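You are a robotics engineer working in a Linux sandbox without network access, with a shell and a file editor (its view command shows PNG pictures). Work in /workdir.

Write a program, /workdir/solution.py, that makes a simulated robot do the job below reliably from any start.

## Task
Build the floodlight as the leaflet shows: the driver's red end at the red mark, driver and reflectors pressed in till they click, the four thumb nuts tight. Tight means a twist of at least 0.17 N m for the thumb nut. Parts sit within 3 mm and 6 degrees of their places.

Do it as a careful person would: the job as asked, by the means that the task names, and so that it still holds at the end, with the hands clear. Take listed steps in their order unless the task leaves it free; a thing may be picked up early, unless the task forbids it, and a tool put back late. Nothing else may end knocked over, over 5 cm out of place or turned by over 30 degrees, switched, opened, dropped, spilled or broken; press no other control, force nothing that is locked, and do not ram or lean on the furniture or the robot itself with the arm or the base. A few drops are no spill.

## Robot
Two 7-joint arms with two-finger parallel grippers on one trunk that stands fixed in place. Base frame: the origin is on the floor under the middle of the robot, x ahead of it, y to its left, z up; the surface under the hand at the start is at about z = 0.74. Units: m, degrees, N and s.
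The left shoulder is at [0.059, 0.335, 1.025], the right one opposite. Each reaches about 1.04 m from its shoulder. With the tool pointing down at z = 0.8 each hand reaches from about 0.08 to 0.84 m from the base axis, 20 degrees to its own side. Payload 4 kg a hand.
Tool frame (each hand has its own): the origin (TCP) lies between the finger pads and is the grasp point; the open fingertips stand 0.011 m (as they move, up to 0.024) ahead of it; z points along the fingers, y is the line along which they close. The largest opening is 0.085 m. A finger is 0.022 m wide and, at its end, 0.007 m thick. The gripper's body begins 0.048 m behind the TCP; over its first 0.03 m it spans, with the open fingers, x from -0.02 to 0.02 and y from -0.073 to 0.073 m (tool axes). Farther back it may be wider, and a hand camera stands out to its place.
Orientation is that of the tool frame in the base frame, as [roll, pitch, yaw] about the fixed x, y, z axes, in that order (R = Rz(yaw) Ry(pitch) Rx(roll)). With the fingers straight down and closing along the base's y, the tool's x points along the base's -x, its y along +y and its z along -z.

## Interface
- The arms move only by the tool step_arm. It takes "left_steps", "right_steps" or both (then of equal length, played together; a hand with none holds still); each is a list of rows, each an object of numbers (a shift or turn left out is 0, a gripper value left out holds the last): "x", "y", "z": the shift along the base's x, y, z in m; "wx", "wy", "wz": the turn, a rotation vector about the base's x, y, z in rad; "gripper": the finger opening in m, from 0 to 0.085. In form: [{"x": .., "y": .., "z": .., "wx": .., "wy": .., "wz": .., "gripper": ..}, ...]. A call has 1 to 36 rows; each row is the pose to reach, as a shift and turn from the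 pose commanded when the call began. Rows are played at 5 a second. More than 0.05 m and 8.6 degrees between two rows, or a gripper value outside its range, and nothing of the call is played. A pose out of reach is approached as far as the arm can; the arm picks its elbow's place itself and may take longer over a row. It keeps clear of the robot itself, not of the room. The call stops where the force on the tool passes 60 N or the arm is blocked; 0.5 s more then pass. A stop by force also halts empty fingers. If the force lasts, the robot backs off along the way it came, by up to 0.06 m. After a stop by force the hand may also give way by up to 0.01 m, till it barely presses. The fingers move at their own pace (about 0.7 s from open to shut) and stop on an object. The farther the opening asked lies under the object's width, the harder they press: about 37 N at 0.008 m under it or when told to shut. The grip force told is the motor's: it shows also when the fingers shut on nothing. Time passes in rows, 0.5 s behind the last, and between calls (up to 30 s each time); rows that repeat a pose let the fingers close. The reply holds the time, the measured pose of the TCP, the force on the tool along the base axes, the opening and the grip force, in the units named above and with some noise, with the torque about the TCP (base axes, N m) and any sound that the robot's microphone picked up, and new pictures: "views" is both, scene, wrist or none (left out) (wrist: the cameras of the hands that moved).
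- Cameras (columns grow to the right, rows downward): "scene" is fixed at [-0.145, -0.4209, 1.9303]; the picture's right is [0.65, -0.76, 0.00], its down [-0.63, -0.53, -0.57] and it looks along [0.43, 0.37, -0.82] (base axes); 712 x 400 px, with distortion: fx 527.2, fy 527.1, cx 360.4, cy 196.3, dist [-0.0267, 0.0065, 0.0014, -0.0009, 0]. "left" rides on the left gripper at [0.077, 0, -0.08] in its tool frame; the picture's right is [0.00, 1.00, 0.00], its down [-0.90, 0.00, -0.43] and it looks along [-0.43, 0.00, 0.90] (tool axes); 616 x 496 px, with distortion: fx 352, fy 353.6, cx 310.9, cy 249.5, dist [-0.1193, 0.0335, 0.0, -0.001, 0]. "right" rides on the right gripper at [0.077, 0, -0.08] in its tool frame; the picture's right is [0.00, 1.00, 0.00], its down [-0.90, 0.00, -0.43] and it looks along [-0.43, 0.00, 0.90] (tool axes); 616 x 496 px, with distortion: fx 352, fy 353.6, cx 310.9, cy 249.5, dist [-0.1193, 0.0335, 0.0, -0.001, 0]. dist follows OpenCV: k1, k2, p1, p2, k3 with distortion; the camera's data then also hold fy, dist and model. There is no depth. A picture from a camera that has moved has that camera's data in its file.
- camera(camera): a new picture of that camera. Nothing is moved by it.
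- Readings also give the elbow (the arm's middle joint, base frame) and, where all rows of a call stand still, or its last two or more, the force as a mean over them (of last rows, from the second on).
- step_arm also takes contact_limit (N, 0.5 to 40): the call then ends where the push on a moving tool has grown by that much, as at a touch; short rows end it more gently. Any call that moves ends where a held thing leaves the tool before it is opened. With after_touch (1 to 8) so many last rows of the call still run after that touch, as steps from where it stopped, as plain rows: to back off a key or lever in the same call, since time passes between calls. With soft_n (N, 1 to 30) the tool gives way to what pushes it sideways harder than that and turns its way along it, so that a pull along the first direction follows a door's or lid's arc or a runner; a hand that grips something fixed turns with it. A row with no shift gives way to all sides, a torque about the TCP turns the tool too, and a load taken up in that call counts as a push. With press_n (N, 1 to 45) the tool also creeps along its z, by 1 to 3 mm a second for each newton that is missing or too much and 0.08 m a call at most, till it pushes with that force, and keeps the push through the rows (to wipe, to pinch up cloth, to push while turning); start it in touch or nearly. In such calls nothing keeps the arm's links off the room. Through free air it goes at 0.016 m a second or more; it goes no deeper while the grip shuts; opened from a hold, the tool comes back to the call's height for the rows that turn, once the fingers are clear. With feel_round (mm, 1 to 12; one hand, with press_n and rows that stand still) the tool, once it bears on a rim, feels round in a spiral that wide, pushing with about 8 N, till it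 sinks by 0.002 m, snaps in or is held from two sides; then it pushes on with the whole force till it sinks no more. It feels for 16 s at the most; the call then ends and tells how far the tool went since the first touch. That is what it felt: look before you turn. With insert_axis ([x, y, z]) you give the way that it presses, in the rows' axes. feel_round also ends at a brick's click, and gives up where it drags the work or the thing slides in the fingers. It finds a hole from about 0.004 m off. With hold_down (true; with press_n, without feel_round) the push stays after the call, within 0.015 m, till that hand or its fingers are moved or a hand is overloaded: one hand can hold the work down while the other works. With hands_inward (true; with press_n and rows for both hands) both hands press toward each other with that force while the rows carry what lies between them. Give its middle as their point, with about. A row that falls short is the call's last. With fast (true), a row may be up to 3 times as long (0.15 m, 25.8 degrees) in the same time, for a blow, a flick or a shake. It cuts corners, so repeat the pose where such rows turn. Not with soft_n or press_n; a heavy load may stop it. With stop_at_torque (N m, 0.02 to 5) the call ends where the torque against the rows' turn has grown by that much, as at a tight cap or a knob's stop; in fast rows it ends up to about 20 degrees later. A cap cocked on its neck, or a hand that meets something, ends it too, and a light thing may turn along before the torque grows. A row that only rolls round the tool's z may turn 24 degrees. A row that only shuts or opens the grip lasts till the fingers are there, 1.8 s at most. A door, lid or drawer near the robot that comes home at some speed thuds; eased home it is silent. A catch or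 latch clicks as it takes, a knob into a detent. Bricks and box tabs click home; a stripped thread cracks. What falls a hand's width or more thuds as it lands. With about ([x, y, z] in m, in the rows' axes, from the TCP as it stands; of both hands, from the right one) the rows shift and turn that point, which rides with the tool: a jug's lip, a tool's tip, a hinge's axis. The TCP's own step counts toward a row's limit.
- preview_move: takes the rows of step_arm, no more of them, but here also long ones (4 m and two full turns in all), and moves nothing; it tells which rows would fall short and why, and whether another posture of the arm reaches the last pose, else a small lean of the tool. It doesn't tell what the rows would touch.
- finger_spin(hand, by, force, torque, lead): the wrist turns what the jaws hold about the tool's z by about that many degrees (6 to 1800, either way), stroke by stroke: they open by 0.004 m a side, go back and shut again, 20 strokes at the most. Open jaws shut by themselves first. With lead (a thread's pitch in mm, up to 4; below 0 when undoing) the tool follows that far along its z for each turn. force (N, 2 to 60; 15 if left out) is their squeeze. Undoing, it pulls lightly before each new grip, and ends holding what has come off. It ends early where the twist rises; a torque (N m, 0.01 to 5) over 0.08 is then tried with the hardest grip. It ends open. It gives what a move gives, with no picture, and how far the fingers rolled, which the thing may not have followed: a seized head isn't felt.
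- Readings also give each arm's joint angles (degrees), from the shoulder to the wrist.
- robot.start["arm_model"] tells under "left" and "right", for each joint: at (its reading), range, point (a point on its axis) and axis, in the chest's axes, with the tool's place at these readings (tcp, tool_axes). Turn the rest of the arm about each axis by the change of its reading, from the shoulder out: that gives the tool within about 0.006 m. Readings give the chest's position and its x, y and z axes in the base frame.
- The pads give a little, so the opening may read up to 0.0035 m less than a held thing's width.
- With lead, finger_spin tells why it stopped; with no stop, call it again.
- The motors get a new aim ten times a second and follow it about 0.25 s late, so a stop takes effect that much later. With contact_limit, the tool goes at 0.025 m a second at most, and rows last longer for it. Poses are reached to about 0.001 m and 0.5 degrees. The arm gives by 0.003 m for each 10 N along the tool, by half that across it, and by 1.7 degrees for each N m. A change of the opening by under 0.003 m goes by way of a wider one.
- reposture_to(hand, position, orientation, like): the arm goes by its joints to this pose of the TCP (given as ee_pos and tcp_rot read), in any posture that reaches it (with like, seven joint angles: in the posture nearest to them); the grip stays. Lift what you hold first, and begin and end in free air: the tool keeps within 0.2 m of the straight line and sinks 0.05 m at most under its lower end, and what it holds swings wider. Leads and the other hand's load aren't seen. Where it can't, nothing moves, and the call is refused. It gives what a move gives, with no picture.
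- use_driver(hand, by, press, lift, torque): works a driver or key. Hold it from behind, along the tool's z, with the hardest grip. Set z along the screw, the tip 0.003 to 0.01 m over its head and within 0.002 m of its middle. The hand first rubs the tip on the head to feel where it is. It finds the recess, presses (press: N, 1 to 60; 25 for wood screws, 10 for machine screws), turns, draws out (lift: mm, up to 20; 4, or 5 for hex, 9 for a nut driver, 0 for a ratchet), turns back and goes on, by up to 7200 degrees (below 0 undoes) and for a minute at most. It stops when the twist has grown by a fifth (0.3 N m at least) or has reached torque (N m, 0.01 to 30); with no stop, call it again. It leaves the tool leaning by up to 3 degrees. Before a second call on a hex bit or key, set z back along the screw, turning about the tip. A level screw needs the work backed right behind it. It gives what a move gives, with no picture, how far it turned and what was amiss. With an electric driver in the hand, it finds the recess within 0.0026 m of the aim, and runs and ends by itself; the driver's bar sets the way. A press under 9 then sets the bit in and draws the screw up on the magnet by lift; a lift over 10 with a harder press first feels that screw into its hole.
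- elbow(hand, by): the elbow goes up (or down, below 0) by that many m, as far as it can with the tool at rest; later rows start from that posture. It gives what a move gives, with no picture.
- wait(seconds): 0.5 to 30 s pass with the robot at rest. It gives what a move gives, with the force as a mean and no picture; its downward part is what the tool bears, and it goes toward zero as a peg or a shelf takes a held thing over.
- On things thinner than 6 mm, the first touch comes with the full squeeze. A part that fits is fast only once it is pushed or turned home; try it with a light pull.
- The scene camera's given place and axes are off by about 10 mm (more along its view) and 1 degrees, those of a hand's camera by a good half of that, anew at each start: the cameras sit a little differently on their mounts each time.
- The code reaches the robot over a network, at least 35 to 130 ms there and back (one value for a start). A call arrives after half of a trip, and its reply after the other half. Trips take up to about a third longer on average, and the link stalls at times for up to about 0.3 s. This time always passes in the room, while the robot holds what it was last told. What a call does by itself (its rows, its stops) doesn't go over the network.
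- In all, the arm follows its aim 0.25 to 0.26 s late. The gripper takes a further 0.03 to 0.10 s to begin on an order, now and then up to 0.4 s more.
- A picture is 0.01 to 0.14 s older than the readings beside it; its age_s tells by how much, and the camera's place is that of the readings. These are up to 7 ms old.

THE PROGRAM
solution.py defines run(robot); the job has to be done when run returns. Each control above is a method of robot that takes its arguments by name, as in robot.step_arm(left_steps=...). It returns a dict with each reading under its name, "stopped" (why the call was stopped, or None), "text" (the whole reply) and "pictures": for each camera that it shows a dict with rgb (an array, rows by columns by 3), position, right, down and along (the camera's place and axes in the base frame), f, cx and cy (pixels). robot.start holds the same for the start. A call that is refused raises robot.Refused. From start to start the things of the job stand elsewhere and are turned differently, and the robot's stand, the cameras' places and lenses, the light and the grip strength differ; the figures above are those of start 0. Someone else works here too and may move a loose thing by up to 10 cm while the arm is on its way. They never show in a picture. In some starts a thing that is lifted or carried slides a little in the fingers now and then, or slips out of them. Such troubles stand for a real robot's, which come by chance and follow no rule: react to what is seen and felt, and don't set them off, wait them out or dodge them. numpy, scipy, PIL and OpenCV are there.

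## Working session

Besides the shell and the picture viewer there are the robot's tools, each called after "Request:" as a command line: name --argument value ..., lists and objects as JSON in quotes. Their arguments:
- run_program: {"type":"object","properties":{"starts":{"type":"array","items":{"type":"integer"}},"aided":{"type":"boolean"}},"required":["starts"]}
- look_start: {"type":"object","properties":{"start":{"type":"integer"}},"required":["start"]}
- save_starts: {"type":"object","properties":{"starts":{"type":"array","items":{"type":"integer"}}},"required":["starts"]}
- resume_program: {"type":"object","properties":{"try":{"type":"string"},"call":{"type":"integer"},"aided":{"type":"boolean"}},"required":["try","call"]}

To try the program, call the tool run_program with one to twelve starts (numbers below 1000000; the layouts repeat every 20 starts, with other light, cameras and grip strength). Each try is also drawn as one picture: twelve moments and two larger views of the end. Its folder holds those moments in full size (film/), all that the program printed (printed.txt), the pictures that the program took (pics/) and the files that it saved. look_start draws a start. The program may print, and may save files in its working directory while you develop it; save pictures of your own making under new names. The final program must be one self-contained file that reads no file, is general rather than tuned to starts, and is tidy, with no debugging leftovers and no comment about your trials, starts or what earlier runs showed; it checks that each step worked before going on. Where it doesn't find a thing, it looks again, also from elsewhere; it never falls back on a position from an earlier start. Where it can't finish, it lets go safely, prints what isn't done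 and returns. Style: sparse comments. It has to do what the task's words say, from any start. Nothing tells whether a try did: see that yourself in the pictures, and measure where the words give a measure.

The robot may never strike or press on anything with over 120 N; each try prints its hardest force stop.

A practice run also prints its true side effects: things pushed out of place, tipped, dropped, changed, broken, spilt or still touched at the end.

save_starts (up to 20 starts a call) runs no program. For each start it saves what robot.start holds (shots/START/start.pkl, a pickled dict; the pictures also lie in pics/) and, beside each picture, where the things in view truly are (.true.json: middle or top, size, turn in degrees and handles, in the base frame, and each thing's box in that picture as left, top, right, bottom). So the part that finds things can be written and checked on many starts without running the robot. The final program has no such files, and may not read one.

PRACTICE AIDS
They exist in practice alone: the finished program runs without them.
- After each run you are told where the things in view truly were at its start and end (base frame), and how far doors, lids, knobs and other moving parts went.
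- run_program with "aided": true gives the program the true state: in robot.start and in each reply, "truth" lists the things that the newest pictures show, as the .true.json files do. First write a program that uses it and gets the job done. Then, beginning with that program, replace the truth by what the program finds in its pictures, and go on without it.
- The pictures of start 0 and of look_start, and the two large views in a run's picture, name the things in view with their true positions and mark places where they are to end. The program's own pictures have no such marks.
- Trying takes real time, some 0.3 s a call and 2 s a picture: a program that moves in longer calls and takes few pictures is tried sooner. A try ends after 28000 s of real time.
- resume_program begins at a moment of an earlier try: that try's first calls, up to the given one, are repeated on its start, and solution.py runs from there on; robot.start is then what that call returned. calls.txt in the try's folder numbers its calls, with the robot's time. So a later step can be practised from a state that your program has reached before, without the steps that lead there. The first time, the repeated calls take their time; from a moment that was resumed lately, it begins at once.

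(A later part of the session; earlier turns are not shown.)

```bash
cd /workdir && cat src/e_arm.py
```

```text
# ---------------------------------------------------------------- arms

class Trouble(Exception):
    """A step did not work out."""


class Arm:
    def __init__(self, robot, side):
        self.robot, self.side, self.sign = robot, side, 1 if side == 'left' else -1
        model = robot.start['arm_model'][side]
        points = np.array(model['point'])
        self.upper, self.fore = upper, fore = norm(points[3] - points[1]), norm(points[5] - points[3])
        self.shoulder = points[1] + robot.start['chest position']
        self.hand_length = norm(points[5] - model['tcp'])
        self.far, self.near = np.sqrt(upper ** 2 + fore ** 2 + 2 * upper * fore * np.cos(np.radians(model['range'][3])))
        self.clicks = 0
        self.read(robot.start)
        self.mount = inv(self.pose) @ camera_pose(robot.start['pictures'][side])
        self.mount_error = np.eye(4)
        self.rest = self.facing(self.shoulder[0] + 0.26, self.shoulder[1] + 0.26 * self.sign, TABLE + 0.32, 60)

    def read(self, reply):
        def get(name):
            return reply[f'{self.side}_{name}']
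        self.pose = pose(get('ee_pos'), Rotation.from_euler('xyz', get('tcp_rot'), degrees=True).as_rotvec())
        self.gap, self.squeeze, self.moment = get('finger_gap'), get('gripper_force'), np.array(get('moment'))
        LOG(setattr(self, 'force', np.array(get('ft_force'))))
        self.clicks += bool(re.search(r'heard:.*(snap|click)', reply['text']))
        self.joints = get('joint angles')
        return reply

    def wrist(self, T):
        return T[:3, 3] - self.hand_length * T[:3, 2] - self.shoulder

    def margin(self, T):
        """How far inside the arm's reach this tool pose lies."""
        d = norm(self.wrist(T))
        return min(d - self.near, self.far - d)

    def bend(self, T):
        """The angle between forearm and fingers, with the elbow up."""
        wrist = self.wrist(T)
        d = norm(wrist)
        rise = np.arcsin(wrist[2] / d) - np.arccos((self.fore ** 2 + d ** 2 - self.upper ** 2) / (2 * self.fore * d))
        return np.degrees(np.arccos(np.r_[unit(wrist[:2]) * np.cos(rise), np.sin(rise)] @ T[:3, 2]))

    def drawn_in(self, T, margin):
        """The tool pose, moved toward the shoulder if it lies too near the end of the reach."""
        wrist = self.wrist(T)
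        excess = norm(wrist[:2]) - np.sqrt((self.far - margin) ** 2 - wrist[2] ** 2)
        return at(*unit(wrist[:2]) * -max(0, excess)) @ T

    def bearing(self, T):
        return np.degrees(np.arctan2(T[1, 3] - self.shoulder[1], T[0, 3] - self.shoulder[0]))

    def wind(self, T):
        """How far the wrist is wound up from facing away from the shoulder; 180 is mid-range."""
        return 175 + wrap(self.sign * (yaw_of(T) - self.bearing(T)) - 175)

    def facing(self, x, y, z, wind):
        return at(x, y, z, self.bearing(at(x, y)) + self.sign * wind) @ DOWN

    def path(self, goals, step):
        """Poses on the way through the goals, turning the way round that the wrist allows."""
        start, poses = self.pose, []
        wound = 180 - self.joints[6]
        wound += wrap(self.wind(start) - wound)
        for goal in goals:
            turn, swing = wrap(yaw_of(goal) - yaw_of(start)), self.bearing(goal) - self.bearing(start)
            if abs(turn) > 12 or apart(start, goal) > 0.08:
                turn = self.sign * (self.wind(goal) - wound) + swing
            wound += self.sign * (turn - swing)
            lean0, lean1 = (rotvec(at(yaw=-yaw_of(T)) @ T @ DOWN) for T in (start, goal))
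            shift = goal[:3, 3] - start[:3, 3]
            count = int(max(norm(shift * (1, 1, 1.7)) / step, np.hypot(turn, np.degrees(norm(lean1 - lean0))) / 7.5)) + 1
            for u in np.arange(1, count + 1) / count:
                T = at(*(start[:3, 3] + u * shift), yaw_of(start) + u * turn)
                T = T @ pose(rotvec=lean0 + u * (lean1 - lean0)) @ DOWN
                wrist = self.wrist(T)
                lack = np.sqrt(max(0, (self.near + 0.02) ** 2 - wrist[2] ** 2)) - norm(wrist[:2])
                T[:2, 3] += unit(wrist[:2]) * np.clip(lack, 0, 0.5 * min(u, 1 - u) * norm(shift[:2]))
                poses.append(self.drawn_in(T, 0.005))
            start = goal
        return poses

    def play(self, poses, gripper=None, **options):
        """Runs through the poses; tells whether the arm was stopped."""
        origin, holding = self.pose, self.squeeze > 5 and gripper is None
        for first in range(0, len(poses), 36):
            part = poses[first:first + 36]
            moves = [np.r_[T[:3, 3] - origin[:3, 3], rotvec(T @ inv(origin))].tolist() for T in part]
            rows = [dict(zip(('x', 'y', 'z', 'wx', 'wy', 'wz'), move)) for move in moves]
            if gripper is not None:
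                rows[0]['gripper'] = float(np.clip(gripper, 0, OPEN))
            reply = self.read(self.robot.step_arm(**{f'{self.side}_steps': rows}, **options))
            slipped = 'left the tool' in (reply['stopped'] or '')
            if holding and (slipped or self.squeeze < 5):
                raise Trouble(f'the {self.side} hand lost its part')
            if slipped:  # the late report of a loss that is known already
                return self.play(poses[first:], gripper, **options)
            if reply['stopped']:
                return True
            if 'out of reach' in reply['text']:
                raise Trouble(f'the {self.side} arm fell short of a pose')
            origin = part[-1]
        return False

    def follow(self, poses, gripper=None):
        if self.play(poses + poses[-1:] * 2, gripper):
            raise Trouble(f'the {self.side} arm was stopped on its way')

    def move(self, goal, gripper=None, step=0.04):
        self.follow(self.path([goal], step), gripper)

    def swing(self, goal):
        """Goes through free air by the joints, into the plain posture with the elbow up."""
        like = [-self.sign * self.bearing(goal), 20, 0, 90, 0, 70, 180 - self.wind(goal)]
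        angles = Rotation.from_matrix(goal[:3, :3]).as_euler('xyz', degrees=True)
        try:
            self.read(self.robot.reposture_to(hand=self.side, position=goal[:3, 3].tolist(), orientation=angles.tolist(), like=like))
        except self.robot.Refused as e:
            LOG('  refused', e)
            self.move(goal)

    def settle(self, goal, within):
        """Works off the joints' friction till the tool stands at the goal."""
        for tries in range(7):
            miss, slack = twist(inv(self.pose) @ goal), within * (1 + tries / 4)
            if norm(miss[:2]) < slack and abs(miss[2]) < 2 * slack and norm(miss[3:]) < 20 * slack:
                return
            miss *= 0.65 if tries else 1
            self.move(self.pose @ pose(miss[:3], miss[3:]), step=0.015)

    def feel(self, goal, limit, step=1.5 * MM):
        """Goes toward the goal till the push has grown by the limit; tells whether it touched."""
        poses = self.path([goal], step)
        return self.play(poses + poses[-1:], contact_limit=limit)

    def press(self, force, **options):
        """Pushes along the fingers till the tool sinks no more."""
        for _ in range(3):
            height = self.pose[2, 3]
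            self.play([self.pose] * 6, press_n=force, **options)
            if options or height - self.pose[2, 3] < 2 * MM:
                break

    def turn(self, degrees, rows, **options):
        """Turns clockwise about the fingers' axis."""
        self.play([self.pose @ at(yaw=degrees * (k + 1) / rows) for k in range(rows)], **options)

    def grip(self, gap):
        self.play([self.pose] * 3, gap)

    def wait(self):
        self.read(self.robot.wait(seconds=1))

    def spin(self, degrees, torque):
        """Screws on what is between the fingers; gives how far it turned till the torque was met, if it was."""
        reply = self.read(self.robot.finger_spin(hand=self.side, by=degrees, torque=torque, lead=1))
        return reply['fingers rolled'] if 'twist' in (reply['stopped'] or '') else None

    def turn_firmly(self, torque):
        """Turns on in short steps with the hardest grip, up to the torque; gives the twist reached."""
        self.grip(0)
        twists = []
        for _ in range(10):
            self.turn(3, 3)
            twists.append(-self.moment @ self.pose[:3, 2])
            if len(twists) > 2 and np.mean(twists[-3:]) > torque:
                break
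        LOG('  twists', np.round(twists, 2).tolist(), self.squeeze)
        return np.convolve(twists, np.ones(3) / 3, 'valid').max()

    def shoot(self):
        return Shot(self.robot.camera(camera=self.side)['pictures'][self.side], self)

    def viewpoint(self, point, distance, wind, lean=0.0):
        """The tool pose that points the camera at the point."""
        T = at(yaw=self.bearing(at(*point)) + self.sign * wind) @ pose(rotvec=(0, -np.radians(lean), 0)) @ DOWN
        T[:3, 3] = point - apply(T @ self.mount, (0, -0.12 * distance, distance))
        return T
```

```bash
cd /workdir && cat src/f_bench.py && sed -n 1,300p src/g_job.py
```

```text
# ---------------------------------------------------------------- the bench

def hand_points(gap):
    """Points on the outside of the hand, in the tool frame."""
    g, tip = gap / MM / 2, fingertip(gap) / MM
    half = [(x, y, z) for x in (-11, 0, 11) for y, z in ((g - 5, tip), (g, tip), (g + 7, tip), (g + 14, tip - 16), (g + 20, tip - 38))]
    half += [(20, 70, tip - 62), (-20, 70, tip - 62), (102, 15, -85), (80, 15, -72), (80, 45, -140),
             (-60, 20, -80), (-55, 20, -120), (-40, 15, -180), (-40, 25, -250), (40, 25, -250)]
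    return np.array([(x, s * y, z) for x, y, z in half for s in (-1, 1)]) * MM


class Ground:
    """A map of the bench: the boards' rims, and what stands there besides the job's things."""

    CORNER, CELL, SIZE = np.array([0.1, -0.9]), 0.004, (225, 450)

    def __init__(self, shots, things):
        seen, green, wood, odd = np.zeros((4, *self.SIZE))
        for shot in shots:
            plan, valid = shot.plan(self.CORNER, self.CELL, self.SIZE, TABLE + 0.004)
            seen += valid
            green += valid & coloured(plan, 'green')
            wood += valid & coloured(plan, 'wood')
            plan, valid = shot.plan(self.CORNER, self.CELL, self.SIZE, TABLE + 0.016)
            odd += valid * np.where(coloured(plan, 'ground') & ~coloured(plan, 'tawny'), -3, 2)
        self.cells = np.dstack([*(np.indices(self.SIZE) * self.CELL + self.CORNER[:, None, None]), np.full(self.SIZE, TABLE)])
        known = np.any([beside(t, self.cells) < 0.025 + 0.03 * (t.shape.name == HOUSING.name) for t in things], 0)
        bare = ndimage.binary_opening(green + wood > 0, iterations=2)
        front = np.flatnonzero((bare & (green > 0)).sum(1) > 40)[0]
        strange = ~bare & ~known & (seen > 0)
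        strange[:front + 12] = False
        strange = ndimage.binary_opening(strange, np.ones((11, 11)))
        boards = ndimage.binary_fill_holes(ndimage.binary_closing(wood > green))
        boards = ndimage.binary_closing(ndimage.binary_opening(boards, np.ones((7, 7))), np.ones((13, 13)))
        rims = boards & ~ndimage.binary_erosion(boards)
        spread = ndimage.distance_transform_edt
        self.to_strange = (spread(~strange) - spread(strange)) * self.CELL
        self.to_rim = spread(~rims) * self.CELL
        self.room = np.minimum(spread(ndimage.binary_closing(bare | known, iterations=2)) * self.CELL - 0.035, self.to_rim)
        odd = (odd > 0) & np.all([distance_to(t, self.cells) > 0.006 for t in things], 0)
        labels, count = ndimage.label(ndimage.binary_opening(odd, np.ones((2, 2))))
        self.oddments = [self.cells[patch].mean(0) + (0, 0, 0.003) for patch in (labels == k + 1 for k in range(count))
                         if 5 < patch.sum() < 300 and self.to_strange[patch].min() > 0.015]

    def free_spots(self, radius, things):
        spots = self.cells[::6, ::6][self.room[::6, ::6] > radius + 0.012]
        gaps = [beside(t, spots) for t in things] + [norm(spots - odd, axis=1) for odd in self.oddments]
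        return spots[np.min(gaps, 0) > radius + 0.045]

    def clearance(self, points):
        cells = tuple(np.clip(((points[:, :2] - self.CORNER) / self.CELL).round().astype(int), 0, np.array(self.SIZE) - 1).T)
        height = points[:, 2] - TABLE
        # Strange things count as 85 mm high at their edge and as rising inward like the leaflet.
        tall = np.maximum(self.to_strange[cells] - 0.012 + 0.45 * np.maximum(0, height - 0.085), height - 0.28)
        return min(tall.min(), np.maximum(self.to_rim[cells] - 0.003, 3 * (height - 0.010)).min())


def distance_to(thing, points):
    """How far the points are from the thing, taken as solid down to the table."""
    local, shape = apply(inv(thing.pose), points), thing.shape
    if thing.overturned:
        return (abs(local - shape.size * (0, 0, 0.5)) - shape.size / 2).max(-1)
    if not shape.turns:
        return np.maximum(norm(local[..., :2], axis=-1) - shape.radius, local[..., 2] - shape.size[2])
    boxes, local = np.vstack([shape.boxes, shape.bulk]), local[..., None, :]
    return np.maximum((boxes[:, 0] - local)[..., :2].max(-1), (local - boxes[:, 1]).max(-1)).min(-1)


def beside(thing, points):
    """How far the points are from the thing's outline, seen from above."""
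    return (abs(apply(inv(level(thing.pose)), points)[..., :2]) - thing.shape.size[:2] / 2).max(-1)


def joined(whole, part, seat):
    """The whole's shape with the part built in at its seat."""
    edges = part.edges.copy()
    edges[:, :3], edges[:, 3:6] = apply(seat, edges[:, :3]), edges[:, 3:6] @ seat[:3, :3].T
    shape = copy.copy(whole)
    covered = blocked(np.array([0, 0, 10.0]), apply(inv(seat), whole.edges[:, :3]), part.boxes + np.outer((-1, 1), (MM, MM, 0)))
    shape.edges = np.vstack([whole.edges[~covered], edges])
    shape.boxes = np.vstack([whole.boxes, part.boxes + seat[:3, 3]])
    shape.bulk = np.vstack([whole.bulk, part.bulk + seat[:3, 3]])
    if part is COVER:
        shape.paint = [(colour, apply(seat, points)) for colour, points in part.paint]
    return shape


# ---------------------------------------------------------------- the job

class Step:
    """One picture of the leaflet: the part, its seats in the housing and how it is held.

    width: what the fingers close on. tips: the fingertips' height over the part's underside.
    spare: the room beside each open finger. entry: how far over its seat the part meets its guides.
    """

    def __init__(self, shape, seats, width, tips, spare, entry, holds=((0, 0, 0),), ways=(0, 180)):
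        self.shape, self.ways, self.clicks = shape, ways, shape in (DRIVER, CUP)
        self.width, self.entry, self.opening = width * MM, entry * MM, (width + 2 * spare) * MM
        self.waist = np.array([0, 0, (tips * MM + shape.size[2]) / 2])
        self.seats = [at(*np.array(seat) * MM) for seat in seats]
        self.holds = [at(x * MM, y * MM, tips * MM + fingertip(self.width), yaw) @ DOWN for x, y, yaw in holds]


STEPS = [
    Step(DRIVER, [(0, CRADLE_Y, FLOOR + 0.3)], 26, 7, 6, 11, ((0, 0, 0), (0, 0, 180)), ways=(0,)),
    Step(MODULE, [(x, y, FLOOR + 0.3) for x, y in PADS], 40, 1.5, 6, 11),
    Step(CUP, [(x, y, FLOOR + 8.3) for x, y in PADS], 42, 11.5, 6, 4),
    Step(SEAL, [(0, 0, RIM)], 18, -2, 5, 18, ((0, 61, 0), (0, 61, 180))),
    Step(COVER, [(0, 0, RIM + 5)], 14, 22, 8, 13),
    Step(NUT, [(x, y, RIM + 11) for x, y in STUDS], 25, 4, 6, 8, ways=range(0, 360, 30))]
TIGHT, RUN_UP_TORQUE, FINAL_TORQUE = 0.17, 0.22, 0.3  # N m


def raised(T, height):
    return at(z=height) @ T


def leaned(tool, degrees):
    """The tool pose turned about the line along which the fingers close; above 0 the camera rises."""
    return tool @ pose(rotvec=(0, np.radians(degrees), 0))


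def best_lean(in_hand):
    """The hand's lean at which a held part can be set down best, and how far from upright that leaves it."""
    for up, cost in (((0, 0, 1), 0), ((1, 0, 0), 2), ((-1, 0, 0), 2), ((0, 1, 0), 3.5), ((0, -1, 0), 3.5), ((0, 0, -1), 6)):
        x, y, z = in_hand[:3, :3] @ up
        lean = np.degrees(np.arctan2(x, -z))
        if abs(y) < 0.6 and -42 < lean < 62:
            return lean, cost
    return 0, 8


class Bench:
    """What is known of the things, and how the arms get about among them."""

    def __init__(self, robot):
        self.robot = robot
        self.left, self.right = self.arms = [Arm(robot, 'left'), Arm(robot, 'right')]
        self.arm = self.housing = self.ground = self.held = self.in_hand = None
        self.loose, self.built, self.failed_grips = [], [], []
        self.origins = {}  # where the large parts lay, to put them back there

    def things(self):
        return [self.housing, *self.loose]

    # ---- looking

    def overview(self, attempt):
        """Shots of the whole bench, from other places with each attempt."""
        shift, turn = ((0, 0), (0.07, -35), (-0.07, 35))[attempt % 3]
        shots = []
        for arm in sorted(self.arms, key=lambda a: a is not self.arm):
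            self.use(arm)
            arm.move(raised(arm.pose, max(0, TABLE + 0.3 - arm.pose[2, 3])), OPEN)
            for x, y in ((0.35, 0.2), (0.35, 0), (0.35, -0.2), (0.55, -0.2), (0.55, 0), (0.55, 0.2)):
                view = at(x, 0.07 + arm.sign * (0.23 + y + shift), TABLE + 0.33, arm.sign * (90 + turn)) @ DOWN
                arm.swing(arm.drawn_in(view, 0.025))
                shots.append(arm.shoot())
        return shots

    def survey(self):
        for arm in self.arms:
            arm.move(raised(arm.pose, max(0, TABLE + 0.32 - arm.pose[2, 3])), OPEN)
        shots = []
        for attempt in range(3):
            shots += self.overview(attempt)
            groups = [find(shots, HOUSING, 1), find(shots, MODULE, 3)]
            if all(groups):
                break
        else:
            raise Trouble('the housing or the LED modules are not to be seen')
        self.housing = groups[0][0]
        self.take_stock(shots)
        for arm in (self.right, self.left):
            own = [s for s in shots if s.arm is arm]
            for anchors in sorted(groups, key=lambda group: abs(group[0].pose[1, 3] - arm.shoulder[1])):
                own += self.circle(arm, np.r_[np.mean([t.pose[:2, 3] for t in anchors], 0), TABLE + 0.025])
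                if calibrate(arm, own, anchors):
                    break
            else:
                raise Trouble(f'the {arm.side} camera could not be calibrated')
        self.take_stock(shots)

    def circle(self, arm, middle):
        """Shots of a place from all sides."""
        self.use(arm)
        shots = []
        for wind, lean, distance in ((15, 15, 0.22), (100, -20, 0.22), (190, 0, 0.2), (280, 12, 0.22), (130, 0, 0.17)):
            shots += self.shoot_from(arm.viewpoint(middle, distance + d, wind + w, lean * k)
                                     for k in (1, 0) for d in (0, 0.04) for w in (0, 30, -15))
        return shots

    def shoot_from(self, views):
        """A shot from the first of the views that the hand can safely take, if there is one."""
        for view in views:
            if self.arm.margin(view) > 0.012 and self.clearance(view, self.arm.gap) > 0.012:
                self.travel(view)
                return [self.arm.shoot()]
        return []

    def take_stock(self, shots):
        self.loose = []
        for step in STEPS:
            count = len(step.seats) - sum(t.shape is step.shape for t in self.built)
            if count:
                self.loose += find(shots, step.shape, count, self.things() + self.built)
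        self.ground = Ground(shots, self.things())
        LOG('stock', [(t.shape.name[:3], *(t.pose[:3, 3] * 1000).round().astype(int).tolist()) for t in self.things()])

    def look_again(self, step, attempt):
        mishap, shots, before = self.arm.pose[:3, 3], self.overview(attempt), self.housing.pose
        seen = find(shots, self.housing.shape, 1, near=before, radius=0.13)
        if seen and apart(seen[0].pose, before) > 0.002:
            self.housing.pose = at(*seen[0].pose[:2, 3], before[2, 3], yaw_of(before) + wrap(yaw_of(seen[0].pose) - yaw_of(before), 180))
        if not self.track_housing(shots):
            raise Trouble('the housing is not to be seen')
        self.take_stock(shots)
        if step.shape.rests:
            self.seek_fallen(step, shots, mishap)

    def seek_fallen(self, step, shots, mishap):
        """Looks closely at doubtful places, those near the mishap first, while a part of this step is missing."""
        places = [[centre] for centre in self.ground.oddments]
        for thing in [t for t in self.loose if t.shape is step.shape]:
            if likeness(best_views(shots, thing, self.things()), thing, [thing.pose], self.things()) < 0.9:
                LOG('  doubtful', thing.pose[:3, 3] * 1000)
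                self.loose.remove(thing)
                places = [p for p in places if norm(p[0] - thing.middle) > 0.025]
                places.append([np.r_[thing.middle[:2], max(thing.foot, TABLE)]])
        height = RIM + 11 * MM if step.shape is NUT else step.seats[0][2, 3]
        places.append(apply(self.housing.pose, list(itertools.product((-0.055, 0, 0.055), (-0.03, 0.03), [height]))))
        for centres in sorted(places, key=lambda centres: norm(centres - mishap, axis=1).min())[:8]:
            if sum(t.shape is step.shape for t in self.loose + self.built) < len(step.seats):
                self.examine(step.shape, centres)

    def examine(self, shape, centres):
        """Looks at a place from all sides for a part in any pose, and adds it to the loose ones."""
        middle = np.mean(centres, 0) + (0, 0, 0.01)
        shots = self.circle(min(self.arms, key=lambda arm: norm(arm.shoulder - middle)), middle)
        score, thing = max((find_fallen(shots, shape, centre, self.things() + self.built) for centre in centres),
                           key=lambda result: result[0])
        LOG('  examined', middle * 1000, len(shots), round(score, 2), thing and (round(tilt_of(thing.pose)), TRUE(shots[-1], thing)))
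        if score > 0.8:
            self.loose.append(thing)
            return thing

    def track_housing(self, shots, hints=()):
        """Updates where the housing stands; tells whether the shots showed it."""
        before, freedom, reaches = self.housing.pose, (2, 2, 0.15, 0.03, 0.03, 1), (2, 1.5, 1, 0.7)
        share, points = best_fit(shots, self.housing, [before, *hints], freedom, reaches, self.things())
        if share < 0.55:
            guesses = [at(x, y) @ before for x, y in itertools.product((0, -0.003, 0.003), repeat=2)]
            share, points = best_fit(shots, self.housing, guesses, freedom, reaches, self.things())
        LOG('  housing', round(share, 2), points, twist(inv(before) @ self.housing.pose) * 1000)
        matched = share > 0.4 and points > 50
        if not matched:
            self.housing.pose = before
        for thing in self.built:
            thing.pose = self.housing.pose @ thing.seat
        return matched

    def track_held(self, shot):
        """Updates how the held part sits in the fingers."""
        share, self.held.pose = fit_in_fingers(shot, self.held.shape, self.in_hand)
        LOG('  held', shot.n, round(share, 2), twist(inv(shot.tool @ self.in_hand) @ self.held.pose) * 1000, TRUE(shot, self.held))
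        if share < 0.4:
            raise Trouble(f'the {self.held.shape.name} is not seen in the fingers')
        self.in_hand = inv(shot.tool) @ self.held.pose
        if tilt_of(DOWN @ self.in_hand) > 11:
            raise Trouble(f'the {self.held.shape.name} has turned in the fingers')

    def sits(self, thing, seat, height=2.2 * MM):
        off = inv(self.housing.pose @ seat) @ thing.pose
        turn = wrap(yaw_of(off), 360 / thing.shape.turns) if thing.shape.turns else 0
        return (norm(off[:2, 3]) < 2.5 * MM and -0.004 < off[2, 3] < height and abs(turn) < 5
                and tilt_of(off) < min(6, 0.2 / thing.shape.radius))

    # ---- moving

    def use(self, arm):
        """Makes this the working arm, with the other out of the way."""
        self.arm = self.left if arm is self.right else self.right
        if apart(self.arm.pose, self.arm.rest) > 0.02:
            self.travel(self.arm.rest)
            if abs(self.arm.joints[2]) > 40:
                self.arm.swing(self.arm.rest)
        self.arm = arm

    def clearance(self, tool, gap, ignore=()):
        points = apply(tool, hand_points(gap))
        if self.held:
            points = np.vstack([points, apply(tool @ self.in_hand, hull_points(self.held.shape))])
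        nearest = [distance_to(t, points).min() for t in self.things() if t is not self.held and t not in ignore]
        return min(nearest + [self.ground.clearance(points)])

    def aloft(self, tool):
        """The tool pose lifted, if need be, till the hand and its load clear the work."""
        points = [*hand_points(0), *(apply(self.in_hand, hull_points(self.held.shape)) if self.held else ())]
        top = max(apply(t.pose, t.shape.bulk)[..., 2].max(initial=0) for t in self.things() if t is not self.held)
        return raised(tool, max(0, top + 0.014 - apply(tool, points)[:, 2].min()))

    def travel(self, goal, gripper=None):
        """Rises clear, then goes to the goal by a way with enough room."""
        arm = self.arm
        if self.ground is None:
            return arm.move(goal, gripper)
        start, end = self.aloft(arm.pose), self.aloft(goal)
        best = None
        for shift in (None, at(-0.08), at(-0.15, 0, 0.04), at(-0.1, 0, 0.12)):
            detour = [] if shift is None else [shift @ T for T in (start, end) if arm.margin(shift @ T) > 0.03]
            poses = arm.path([start, *detour, end, goal], 0.03)
            room = min(min(self.clearance(T, arm.gap, self.things()), arm.margin(T) + 0.01)
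                       for T in poses if T[2, 3] > min(start[2, 3], end[2, 3]) - MM)
            if best is None or room > best[0] + 0.003:
                best = room, poses
            if room > 0.015:
                break
        LOG('  tight way', round(best[0], 3)) if best[0] < 0.008 else None
        arm.follow(best[1], gripper)

    # ---- choosing

    def strain(self, arm, tool, gap, ignore):
        """How awkward a working pose is; infinite if out of reach."""
        margin = min(arm.margin(tool), arm.margin(raised(tool, 0.08)))
        if margin < 0.006:
            return np.inf
        room, wind = self.clearance(tool, gap, ignore), arm.wind(tool)
        return (2 * max(0, 1 - margin / 0.05) + max(0, abs(wind - 165) - 135) / 15
                + max(0, arm.bend(tool) - 100) / 4 + abs(wind - 120) / 400 + 3 * max(0, 1 - room / 0.012) ** 2)

    def mistrust(self, tool):
        """A cost for resembling grips that did not work."""
        return sum(3 * np.exp(-(apart(tool, T) / 0.008) ** 2) * (tool[:3, 1] @ T[:3, 1]) ** 8 for T in self.failed_grips)

    def pick_option(self, arm, step, thing, hold):
        tools = {turn: thing.pose @ at(yaw=turn) @ hold for turn in np.arange(0, 360, 360 / (thing.shape.turns or 24))}
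        return min((self.strain(arm, T, step.opening, [thing]) + self.mistrust(T), turn) for turn, T in tools.items())

    def place_option(self, arm, step, seat, hold):
        return min((self.strain(arm, self.housing.pose @ seat @ at(yaw=way) @ hold, step.opening, [self.housing]), way)
                   for way in step.ways)

    def choose(self, step, seat, things, arms):
        """The easiest (cost, arm, thing, turn, hold) to pick one of the things and, if given, reach the seat."""
        options = []
        for arm, hold in itertools.product(arms, step.holds):
            placing = 0 if seat is None else self.place_option(arm, step, seat, hold)[0]
            for thing in things:
                picking, turn = self.pick_option(arm, step, thing, hold)
                options.append((picking + placing, arm, thing, turn, hold))
        return min(options, key=lambda option: option[0])

    def awkward_grips(self, step, thing):
        """Yields (cost, arm, tool pose, part pose) for the ways to grip a part that is overturned or hemmed in."""
        shape, hand = thing.shape, hand_points(step.width)
        level_way = 0 if shape.turns else np.arctan2(thing.pose[2, 1], thing.pose[2, 0])
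        for turn, along in itertools.product(np.radians(range(0, 360, 90 if shape.turns else 20)),
                                             (0, -0.014, 0.014) if shape.turns else (0,)):
            frame = thing.pose @ pose(rotvec=(turn, 0, 0) if shape is DRIVER else (0, 0, turn + level_way))
            part, slant = thing.pose if shape.turns else frame, np.arcsin(frame[2, 1])
            if abs(slant) > 0.5:
                continue
            waist = apply(thing.pose, step.waist) + along * frame[:3, 0]
            upright = at(*waist, yaw_of(frame)) @ pose(rotvec=(slant, 0, 0)) @ DOWN
            for lean, aside, depth in itertools.product((-40, -32, -15, 0, 15, 35, 55), (0, -4, 4, -8, 8), (7, 4, 2, 0.5)):
                tool = leaned(upright, lean) @ at(aside * MM, 0, depth * MM - fingertip(step.width))
                if apply(tool, hand)[:, 2].min() < thing.foot + 0.6 * MM:
                    continue
                end_lean, cost = best_lean(inv(tool) @ part)
                end = leaned(DOWN, end_lean)
                drop = Thing(shape, end @ inv(tool) @ part).foot - apply(end, hand)[:, 2].min()
                room = min(self.clearance(tool @ at(z=-back), step.opening, [thing]) for back in (0, 0.01, 0.02))
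                cost += (1.5 / min(depth, 11 - abs(aside)) + max(0, drop + MM) / 0.008 + abs(along) / 0.02
                         + 2 * abs(slant) + 10 * max(0, 1 - room / 0.004) + self.mistrust(tool))
                for arm in self.arms:
                    yield cost + self.strain(arm, tool, step.opening, [thing]), arm, tool, part


class Builder(Bench):
    """Works through the leaflet."""

    # ---- picking and setting down

    def fetch(self, step, seat, things):
        """Grips one of the things with a hand that can take it to the seat."""
```

```bash
cd /workdir && sed -n 300,600p src/g_job.py; cat src/z_log.py
```

```text
        """Grips one of the things with a hand that can take it to the seat."""
        things = [self.lay_ready(step, seat, thing) for thing in things]
        things = [t for t in things if beside(self.housing, t.pose[:3, 3]) < 0] or things
        cost, arm, thing, _, _ = self.choose(step, seat, things, self.arms)
        LOG(step.shape.name, arm.side, round(cost, 2), CALLS(self))
        if cost > 4:
            easier, helper, nearer, _, _ = self.choose(step, None, things, self.arms)
            if easier == np.inf:
                raise Trouble(f'the {step.shape.name} is out of reach')
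            if easier < cost - 4 and (cost == np.inf or not step.shape.large):
                LOG('  relay by', helper.side, round(easier, 2))
                self.pick(helper, step, None, nearer)
                self.set_aside(step, seat)
                _, arm, thing, _, _ = self.choose(step, seat, [nearer], self.arms)
        self.pick(arm, step, seat, thing)

    def plan_grip(self, step, seat, thing):
        cost, _, _, turn, hold = self.choose(step, seat, [thing], [self.arm])
        if cost == np.inf:
            raise Trouble(f'the {self.arm.side} hand does not reach the {thing.shape.name}')
        thing.pose = thing.pose @ at(yaw=turn)
        LOG('  grasp cost', round(cost, 2), 'wind', round(self.arm.wind(thing.pose @ hold)), 'room', round(self.clearance(thing.pose @ hold, step.opening, [thing]), 3))
        return hold

    def look_closely(self, thing, over):
        """Measures the thing from the given tool pose and from beside it."""
        shots = [self.arm.shoot()]
        shots += self.shoot_from(raised(over, 0.02) @ at(x, y) for x, y in ((-0.06, 0), (0, 0.06), (0, -0.06), (0.04, 0)))
        others = [t for t in self.things() + self.built if t is not thing]
        guesses = [thing.pose] + [T for seen in find(shots[-1:], thing.shape, 1, others, thing.pose) for T in leanings(seen.pose, 12)]
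        share, points = best_fit(shots, thing, guesses, (4, 4, 4, 8, 8, 4), (2, 1.5, 1, 1, 0.7), others)
        if thing.shape.large:
            share, points = polish(shots, thing, others)
        LOG('  seen', round(share, 2), points, thing.pose[:3, 3] * 1000, round(yaw_of(thing.pose), 1), 'tilt', round(tilt_of(thing.pose), 1), TRUE(shots[-1], thing))
        if share < 0.5 or points < 30:
            raise Trouble(f'the {thing.shape.name} is no longer where it was')
        if tilt_of(thing.pose) < 0.06 / thing.shape.radius:
            thing.pose = level(thing.pose)

    def pick(self, arm, step, seat, thing):
        self.use(arm)
        hold = self.plan_grip(step, seat, thing)
        over = raised(self.aloft(level(thing.pose) @ hold), 0.25 * thing.shape.radius)
        self.travel(over, step.opening)
        self.look_closely(thing, over)
        hold = self.plan_grip(step, seat, thing)
        grasp = thing.pose @ hold
        self.grasp(step, thing, grasp, thing.shape.size[2] + fingertip(step.opening) - hold[2, 3] + 0.005)

    def grasp(self, step, thing, goal, approach):
        arm, before = self.arm, goal @ at(z=-approach)
        self.travel(before, None if abs(arm.gap - step.opening) < 0.003 else step.opening)
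        arm.settle(before, 0.6 * MM)
        seen = Thing(thing.shape, None)
        share, _ = best_fit([arm.shoot()], seen, [thing.pose], (2, 2, 2, 2, 2, 1), (2, 1.5, 1, 0.7))
        LOG('  before', round(share, 2), twist(inv(thing.pose) @ seen.pose) * 1000)
        if share < 0.35 or apart(seen.pose, thing.pose) > 0.004:
            raise Trouble(f'the {thing.shape.name} is no longer between the fingers')
        self.failed_grips.append(goal)
        if arm.feel(goal, 5, 2 * MM):
            if norm(arm.pose[:3, 3] - goal[:3, 3]) > 0.003:
                raise Trouble(f'the fingers met something beside the {thing.shape.name}')
            goal = arm.pose @ at(z=-MM - fingertip(step.width) + fingertip(step.opening))
        arm.settle(goal, 0.4 * MM)
        if thing.shape.large:
            self.origins.setdefault(thing.shape, thing.pose)
        self.held, self.in_hand = thing, inv(arm.pose) @ thing.pose
        arm.grip(step.width - 0.012)
        LOG('  gap', arm.gap, arm.squeeze, arm.force)
        if not -0.005 < arm.gap - step.width < 0.003:
            self.held = None
            raise Trouble(f'the fingers did not close on the {thing.shape.name}')
        self.failed_grips.pop()

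    def lay_ready(self, step, seat, thing):
        """Gets a part upright and into the open; a quarter turn is a grip leaning one way, let go leaning the other."""
        for _ in range(5):
            hemmed_in = step.shape.rests and sum(apart(T, thing.pose) < 0.015 for T in self.failed_grips) > 1
            if not thing.overturned and not hemmed_in:
                return thing
            cost, arm, tool, thing.pose = min(self.awkward_grips(step, thing), key=lambda option: option[0],
                                              default=(np.inf, None, None, thing.pose))
            if cost == np.inf:
                break
            LOG('  turning', arm.side, round(cost, 2), 'lean', round(tilt_of(tool @ DOWN)), best_lean(inv(tool) @ thing.pose), 'wind', round(arm.wind(tool)), 'waist', apply(inv(tool) @ thing.pose, step.waist) * 1000, 'room', round(self.clearance(tool, step.opening, [thing]), 3))
            self.use(arm)
            self.grasp(step, thing, tool, 0.035)
            self.set_aside(step, seat)
            self.loose.remove(thing)
            thing = self.examine(step.shape, [np.r_[thing.middle[:2], TABLE + 0.003]])
            if not thing:
                break
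        raise Trouble(f'the {step.shape.name} could not be turned upright')

    def set_aside(self, step, seat):
        if not self.lift(0.02):
            raise Trouble(f'the {step.shape.name} does not come free')
        self.set_down(step, seat)

    def lift(self, height):
        """Draws the held part up with a light pull; tells whether it came."""
        return not self.arm.feel(self.arm.pose @ at(z=-height), 7, 1.5 * MM)

    def set_down(self, step, seat):
        """Puts the held part on the nearest free spot from which a hand can take it to the seat."""
        arm, thing = self.arm, self.held
        spots = self.ground.free_spots(thing.shape.radius, [t for t in self.things() if t is not thing])
        options = [(3, self.origins[thing.shape])] if thing.shape in self.origins else []
        lean, _ = best_lean(self.in_hand)
        for spot in sorted(spots, key=lambda p: norm(p - arm.pose[:3, 3])):
            if arm.margin(at(*spot) @ step.holds[0]) < 0.02:
                continue
            for wind in (120, 60, 180, 240) if thing.shape.turns or abs(lean) > 20 else (120,):
                there = Thing(thing.shape, leaned(arm.facing(*spot, wind), lean) @ self.in_hand)
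                there.pose = at(*(spot - there.middle)[:2], TABLE + 0.006 - there.foot) @ there.pose
                cost = self.strain(arm, there.pose @ inv(self.in_hand), step.opening, ())
                later = Thing(thing.shape, at(*spot[:2], TABLE + 0.006, yaw_of(there.pose)))
                options.append((cost + self.choose(step, seat, [later], self.arms)[0], there.pose))
            if min(cost for cost, _ in options) < 1.5 or sum(cost < np.inf for cost, _ in options) > 40:
                break
        cost, thing.pose = min(options, key=lambda option: option[0], default=(np.inf, thing.pose))
        if cost == np.inf:
            raise Trouble(f'there is no free spot for the {thing.shape.name}')
        goal = thing.pose @ inv(self.in_hand)
        LOG('  set down', round(cost, 2), thing.pose[:3, 3] * 1000)
        self.travel(raised(goal, 0.025))
        if not arm.feel(raised(goal, -0.02), 4, 2 * MM):
            raise Trouble(f'the {thing.shape.name} did not reach the table')
        thing.pose = arm.pose @ self.in_hand
        self.let_go()

    def let_go(self):
        arm = self.arm
        if arm.squeeze > 5:
            arm.grip(arm.gap + 0.009)
        self.held = None
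        arm.move(arm.pose @ at(z=-0.02), step=0.006)
        arm.move(self.aloft(raised(arm.pose, 0.04)), step=0.015)

    # ---- fitting

    def line_up(self, step, seat, aside):
        """Brings the held part just over its seat and lowers it till it touches."""
        arm = self.arm
        self.track_held(arm.shoot())
        self.travel(self.aloft(raised(self.housing.pose @ seat @ inv(self.in_hand), 0.05)))
        for height in (0.012, 0.003, 0.003):
            shot = arm.shoot()
            self.track_held(shot)
            if not self.track_housing([shot]) and height > 0.01:
                raise Trouble('the housing is no longer where it was')
            goal = self.housing.pose @ seat @ inv(self.in_hand) @ at(aside)
            arm.settle(raised(goal, step.entry + height), 0.08 * height)
        arm.feel(raised(goal, -0.002), 4)

    def press_home(self, step, seat, clicks):
        """Presses the held part in, feeling round if it catches; tells whether it went home."""
        arm, force = self.arm, 13 if step.clicks else 5
        for more, options in ((0, {}), (5, {'feel_round': 3})):
            arm.press(force + more, **options)
            shot = arm.shoot()
            self.track_held(shot)
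            dragged = self.held.pose @ inv(seat)
            self.track_housing([shot], [at(*dragged[:2, 3], self.housing.pose[2, 3], yaw_of(dragged))] if options else [])
            LOG('  pressed', more, twist(inv(self.housing.pose @ seat) @ self.held.pose) * 1000, arm.force, arm.clicks - clicks)
            home = arm.clicks > clicks if step.clicks else self.sits(self.held, seat, 0.003)
            if home:
                break
        arm.press(1)
        return home

    def start_thread(self):
        """Turns the held nut a little on its stud; a light pull tells whether the thread took."""
        self.arm.press(3)
        self.arm.turn(30, 4, press_n=3)
        self.arm.press(1)
        took = self.arm.feel(raised(self.arm.pose, 0.006), 4, 0.5 * MM)
        LOG('  thread', took)
        return took

    def tighten(self, step, seat):
        """Runs the held nut down its stud, then gives it a firm last turn."""
        arm, nut, self.held = self.arm, self.held, None
        reached = 0
        for _ in range(9):
            turned = arm.spin(1800, RUN_UP_TORQUE)
            shot = arm.shoot()
            self.track_housing([shot])
            home = self.housing.pose @ seat
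            home = home @ at(yaw=yaw_of(arm.pose) - yaw_of(home))
            share, _ = best_fit([shot], nut, [raised(home, h * MM) for h in (0, 3, 6)], (0.5, 2, 3, 1, 1, 1), (2, 1.5, 1, 0.7))
            LOG('  spun', turned, round(share, 2), twist(inv(home) @ nut.pose) * 1000, twist(inv(home @ step.holds[0]) @ arm.pose) * 1000, TRUE(shot, nut))
            if share < 0.4:
                raise Trouble('the thumb nut is not on its stud')
            arm.settle(raised(home @ step.holds[0], MM), 0.3 * MM)
            if turned is not None:
                if turned < 6 and reached >= TIGHT:
                    return
                reached = arm.turn_firmly(FINAL_TORQUE)
                if reached >= RUN_UP_TORQUE:
                    return
        raise Trouble('the thumb nut does not get tight')

    def install(self, step, seat, things):
        self.fetch(step, seat, things)
        thing, clicks = self.held, self.arm.clicks
        for aside in (0, -2.5 * MM, 2.5 * MM, None) if step.shape is NUT else (0, 0, 0, None):
            if not self.lift(0.02):
                if self.sits(thing, seat, step.entry + 0.003):
                    break
                raise Trouble(f'the {thing.shape.name} does not come free')
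            if aside is None:
                raise Trouble(f'the {thing.shape.name} does not go into its seat')
            way = seat @ at(yaw=self.place_option(self.arm, step, seat, inv(self.in_hand))[1])
            self.line_up(step, way, aside)
            if self.start_thread() if step.shape is NUT else self.press_home(step, way, clicks):
                break
        if step.shape is NUT:
            self.tighten(step, seat)
        self.let_go()
        return thing

    def inspect(self, thing, seat):
        """Looks whether the part that was just let go sits where it should."""
        shots, here = [self.arm.shoot()], self.arm.pose
        for x, y in ((-0.05, 0), (0, 0.05), (0, -0.05), (None, None)):
            self.track_housing(shots)
            share, points = best_fit(shots, thing, [self.housing.pose @ seat], (2, 2, 2, 2, 2, 2), (2, 1.5, 1, 0.7), self.things())
            LOG('  seated', round(share, 2), points, twist(inv(self.housing.pose @ seat) @ thing.pose) * 1000, TRUE(shots[-1], thing))
            if share > 0.55 and points > 25 and self.sits(thing, seat):
                return
            if x is not None:
                shots += self.shoot_from([raised(here, 0.02) @ at(x, y)])
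        raise Trouble(f'the {thing.shape.name} is not seen in its seat')

    def free_hand(self, step, seat):
        """After a mishap: sets down what the hand still holds and takes it clear."""
        self.arm.wait()
        if self.held and self.arm.squeeze > 5 and self.lift(0.025):
            return self.set_down(step, seat)
        self.let_go()

    def fit(self, step, seat):
        """Builds one part in; after each mishap it looks the bench over and starts afresh."""
        installed = False
        for attempt in range(8):
            try:
                if attempt:
                    self.free_hand(step, seat)
                    self.look_again(step, attempt - 1)
                things = [t for t in self.loose if t.shape is step.shape]
                if not things:
                    raise Trouble(f'no {step.shape.name} is to be seen')
                thing = next((t for t in things if installed and self.sits(t, seat)), None)
                if not thing:
                    installed = False
                    thing, installed = self.install(step, seat, things), True
                    self.inspect(thing, seat)
                break
            except (Trouble, self.robot.Refused) as trouble:
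                print(f'Looking again: {trouble}.')
        else:
            raise Trouble(f'the {step.shape.name} could not be fitted')
        thing.seat = level(inv(self.housing.pose) @ thing.pose)
        thing.seat[2, 3] = seat[2, 3]
        self.loose.remove(thing)
        self.built.append(thing)
        self.housing.shape = joined(self.housing.shape, thing.shape, thing.seat)

    def open_seats(self):
        return [(step, seat) for step in STEPS for seat in step.seats
                if not any(t.shape is step.shape and apart(t.seat, seat) < 0.01 for t in self.built)]

    def build(self):
        self.survey()
        for step, seat in self.open_seats():
            if step.shape is CUP:
                module = min((t for t in self.built if t.shape is MODULE), key=lambda t: apart(t.seat, seat))
                seat = at(*module.seat[:2, 3], seat[2, 3])
            self.fit(step, seat)

    def withdraw(self):
        """Lowers what is still held onto whatever is under it and takes the hand away."""
        if self.held:
            self.arm.feel(raised(self.arm.pose, TABLE - self.arm.pose[2, 3]), 3, 2 * MM)
        if self.arm and self.ground:
            self.let_go()
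            self.travel(self.arm.rest, OPEN)


def run(robot):
    builder = Builder(robot)
    for stage in (builder.build, builder.withdraw):
        try:
            stage()
        except (Trouble, robot.Refused) as trouble:
            print(f'Stopped: {trouble}.')
    missing = [step.shape.name for step, _ in builder.open_seats()]
    print('Not done: ' + ', '.join(missing) + '.' if missing else 'The floodlight is built.')


import pickle as _pk
_N = [0]
_shoot = Arm.shoot
def _logged_shoot(self, tag='s'):
    o = self.robot.camera(camera=self.side)
    d = dict(o['pictures'][self.side]); d['truth'] = o.get('truth'); d['read'] = {self.side + '_finger_gap': self.gap}
    d['side'] = self.side; d['mount'] = self.mount; d['err'] = self.mount_error
    _N[0] += 1
    e = dict(d); e['rgb'] = cv2.imencode('.png', d['rgb'])[1]
    _pk.dump(e, open(f'v{_N[0]:03d}_{self.side}.pkl', 'wb'))
    s = Shot(d, self); s.n = _N[0]; s.truth = d['truth']
    return s
Arm.shoot = _logged_shoot
np.set_printoptions(suppress=True, linewidth=170, precision=1)
_LOGF = open('log.txt', 'w')
_print = print
def LOG(*a):
    if a[0] is not None: _print(*a, file=_LOGF, flush=True)
def print(*a, **k):
    _print(*a, **k)
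    if not k: LOG(*a)
def EXTRA(reply):
    if not reply: return ''
    return [l for l in reply['text'].split('\n') if not l.startswith(('t:', 'left_', 'right_', 'chest')) and 'joints allow' not in l]
_NAMES = {'housing': 'floodlight housing', 'LED module': 'led module', 'seal frame': 'seal frame', 'cover': 'glazed cover', 'driver': 'led driver', 'reflector': 'reflector cup', 'thumb nut': 'thumb nut'}
def TRUE(shot, thing):
    T = [t for t in shot.truth or [] if t['name'] == _NAMES[thing.shape.name]]
    if not T: return ''
    t = min(T, key=lambda t: norm(t['centre'][:2] - thing.pose[:2, 3]))
    return 'true err', (apply(thing.pose, (0, 0, t['size'][2] / 2)) - t['centre']) * 1000, t['yaw'], t['tilt'], t['foot_top_z']
class _Counted:
    def __init__(s, r): s._r = r; s.start = r.start; s.Refused = r.Refused; s.n = 0; s.f = open('calls_full.txt', 'w')
    def __getattr__(s, k):
        def call(**kw):
            o = getattr(s._r, k)(**kw); s.n += 1
            if k != 'camera':
                h = kw.get('hand') or ('left' if 'left_steps' in kw else 'right')
                print(s.n, o['t'], k, h, {a: (len(b) if a.endswith('steps') else b) for a, b in kw.items()}, *[o[h + '_' + x] for x in ('ee_pos', 'tcp_rot', 'ft_force', 'moment', 'finger_gap', 'gripper_force', 'joint angles')], o['stopped'], EXTRA(o), file=s.f, flush=True)
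                if (o['stopped'] and 'as was asked' not in o['stopped']) or 'reach' in o['text'] or 'heard' in o['text']: LOG('  !!', s.n, o['stopped'], EXTRA(o))
                if k == 'finger_spin' and 'fingers rolled' not in o: LOG('KEYS', list(o))
            return o
        return call
_STATE = None
def CALLS(b):
    import base64, zlib
    names = {id(v): k for k, v in globals().items() if isinstance(v, Shape)}
    st = dict(arms=[(a.mount, a.mount_error) for a in b.arms], H=b.housing.pose, loose=[(names[id(t.shape)], t.pose) for t in b.loose], built=[(names[id(t.shape)], t.seat) for t in b.built],
              ground={k: np.array(v).astype(np.float16) for k, v in b.ground.__dict__.items()})
    open(f'state{b.robot.n}.txt', 'w').write(base64.b64encode(zlib.compress(_pk.dumps(st))).decode())
    return f'call {b.robot.n}'
def _restore(b):
    import base64, zlib
    st = _pk.loads(zlib.decompress(base64.b64decode(_STATE)))
    for a, (m, e) in zip(b.arms, st['arms']): a.mount, a.mount_error = m, e
    b.housing = Thing(HOUSING, st['H']); b.loose = [Thing(globals()[n], p) for n, p in st['loose']]
    for n, seat in st['built']:
        t = Thing(globals()[n], st['H'] @ seat); t.seat = seat; b.built.append(t); b.housing.shape = joined(b.housing.shape, t.shape, seat)
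    b.ground = Ground.__new__(Ground); b.ground.__dict__ = {k: v.astype(float) if v.dtype != bool else v for k, v in st['ground'].items()}
_run = run
def run(robot):
    r = _Counted(robot)
    if _STATE:
        Builder.survey = _restore
        r.n = _BASE
        r.start = dict(r.start, pictures={s: r.camera(camera=s)['pictures'][s] for s in ('left', 'right')})
    _run(r)
```

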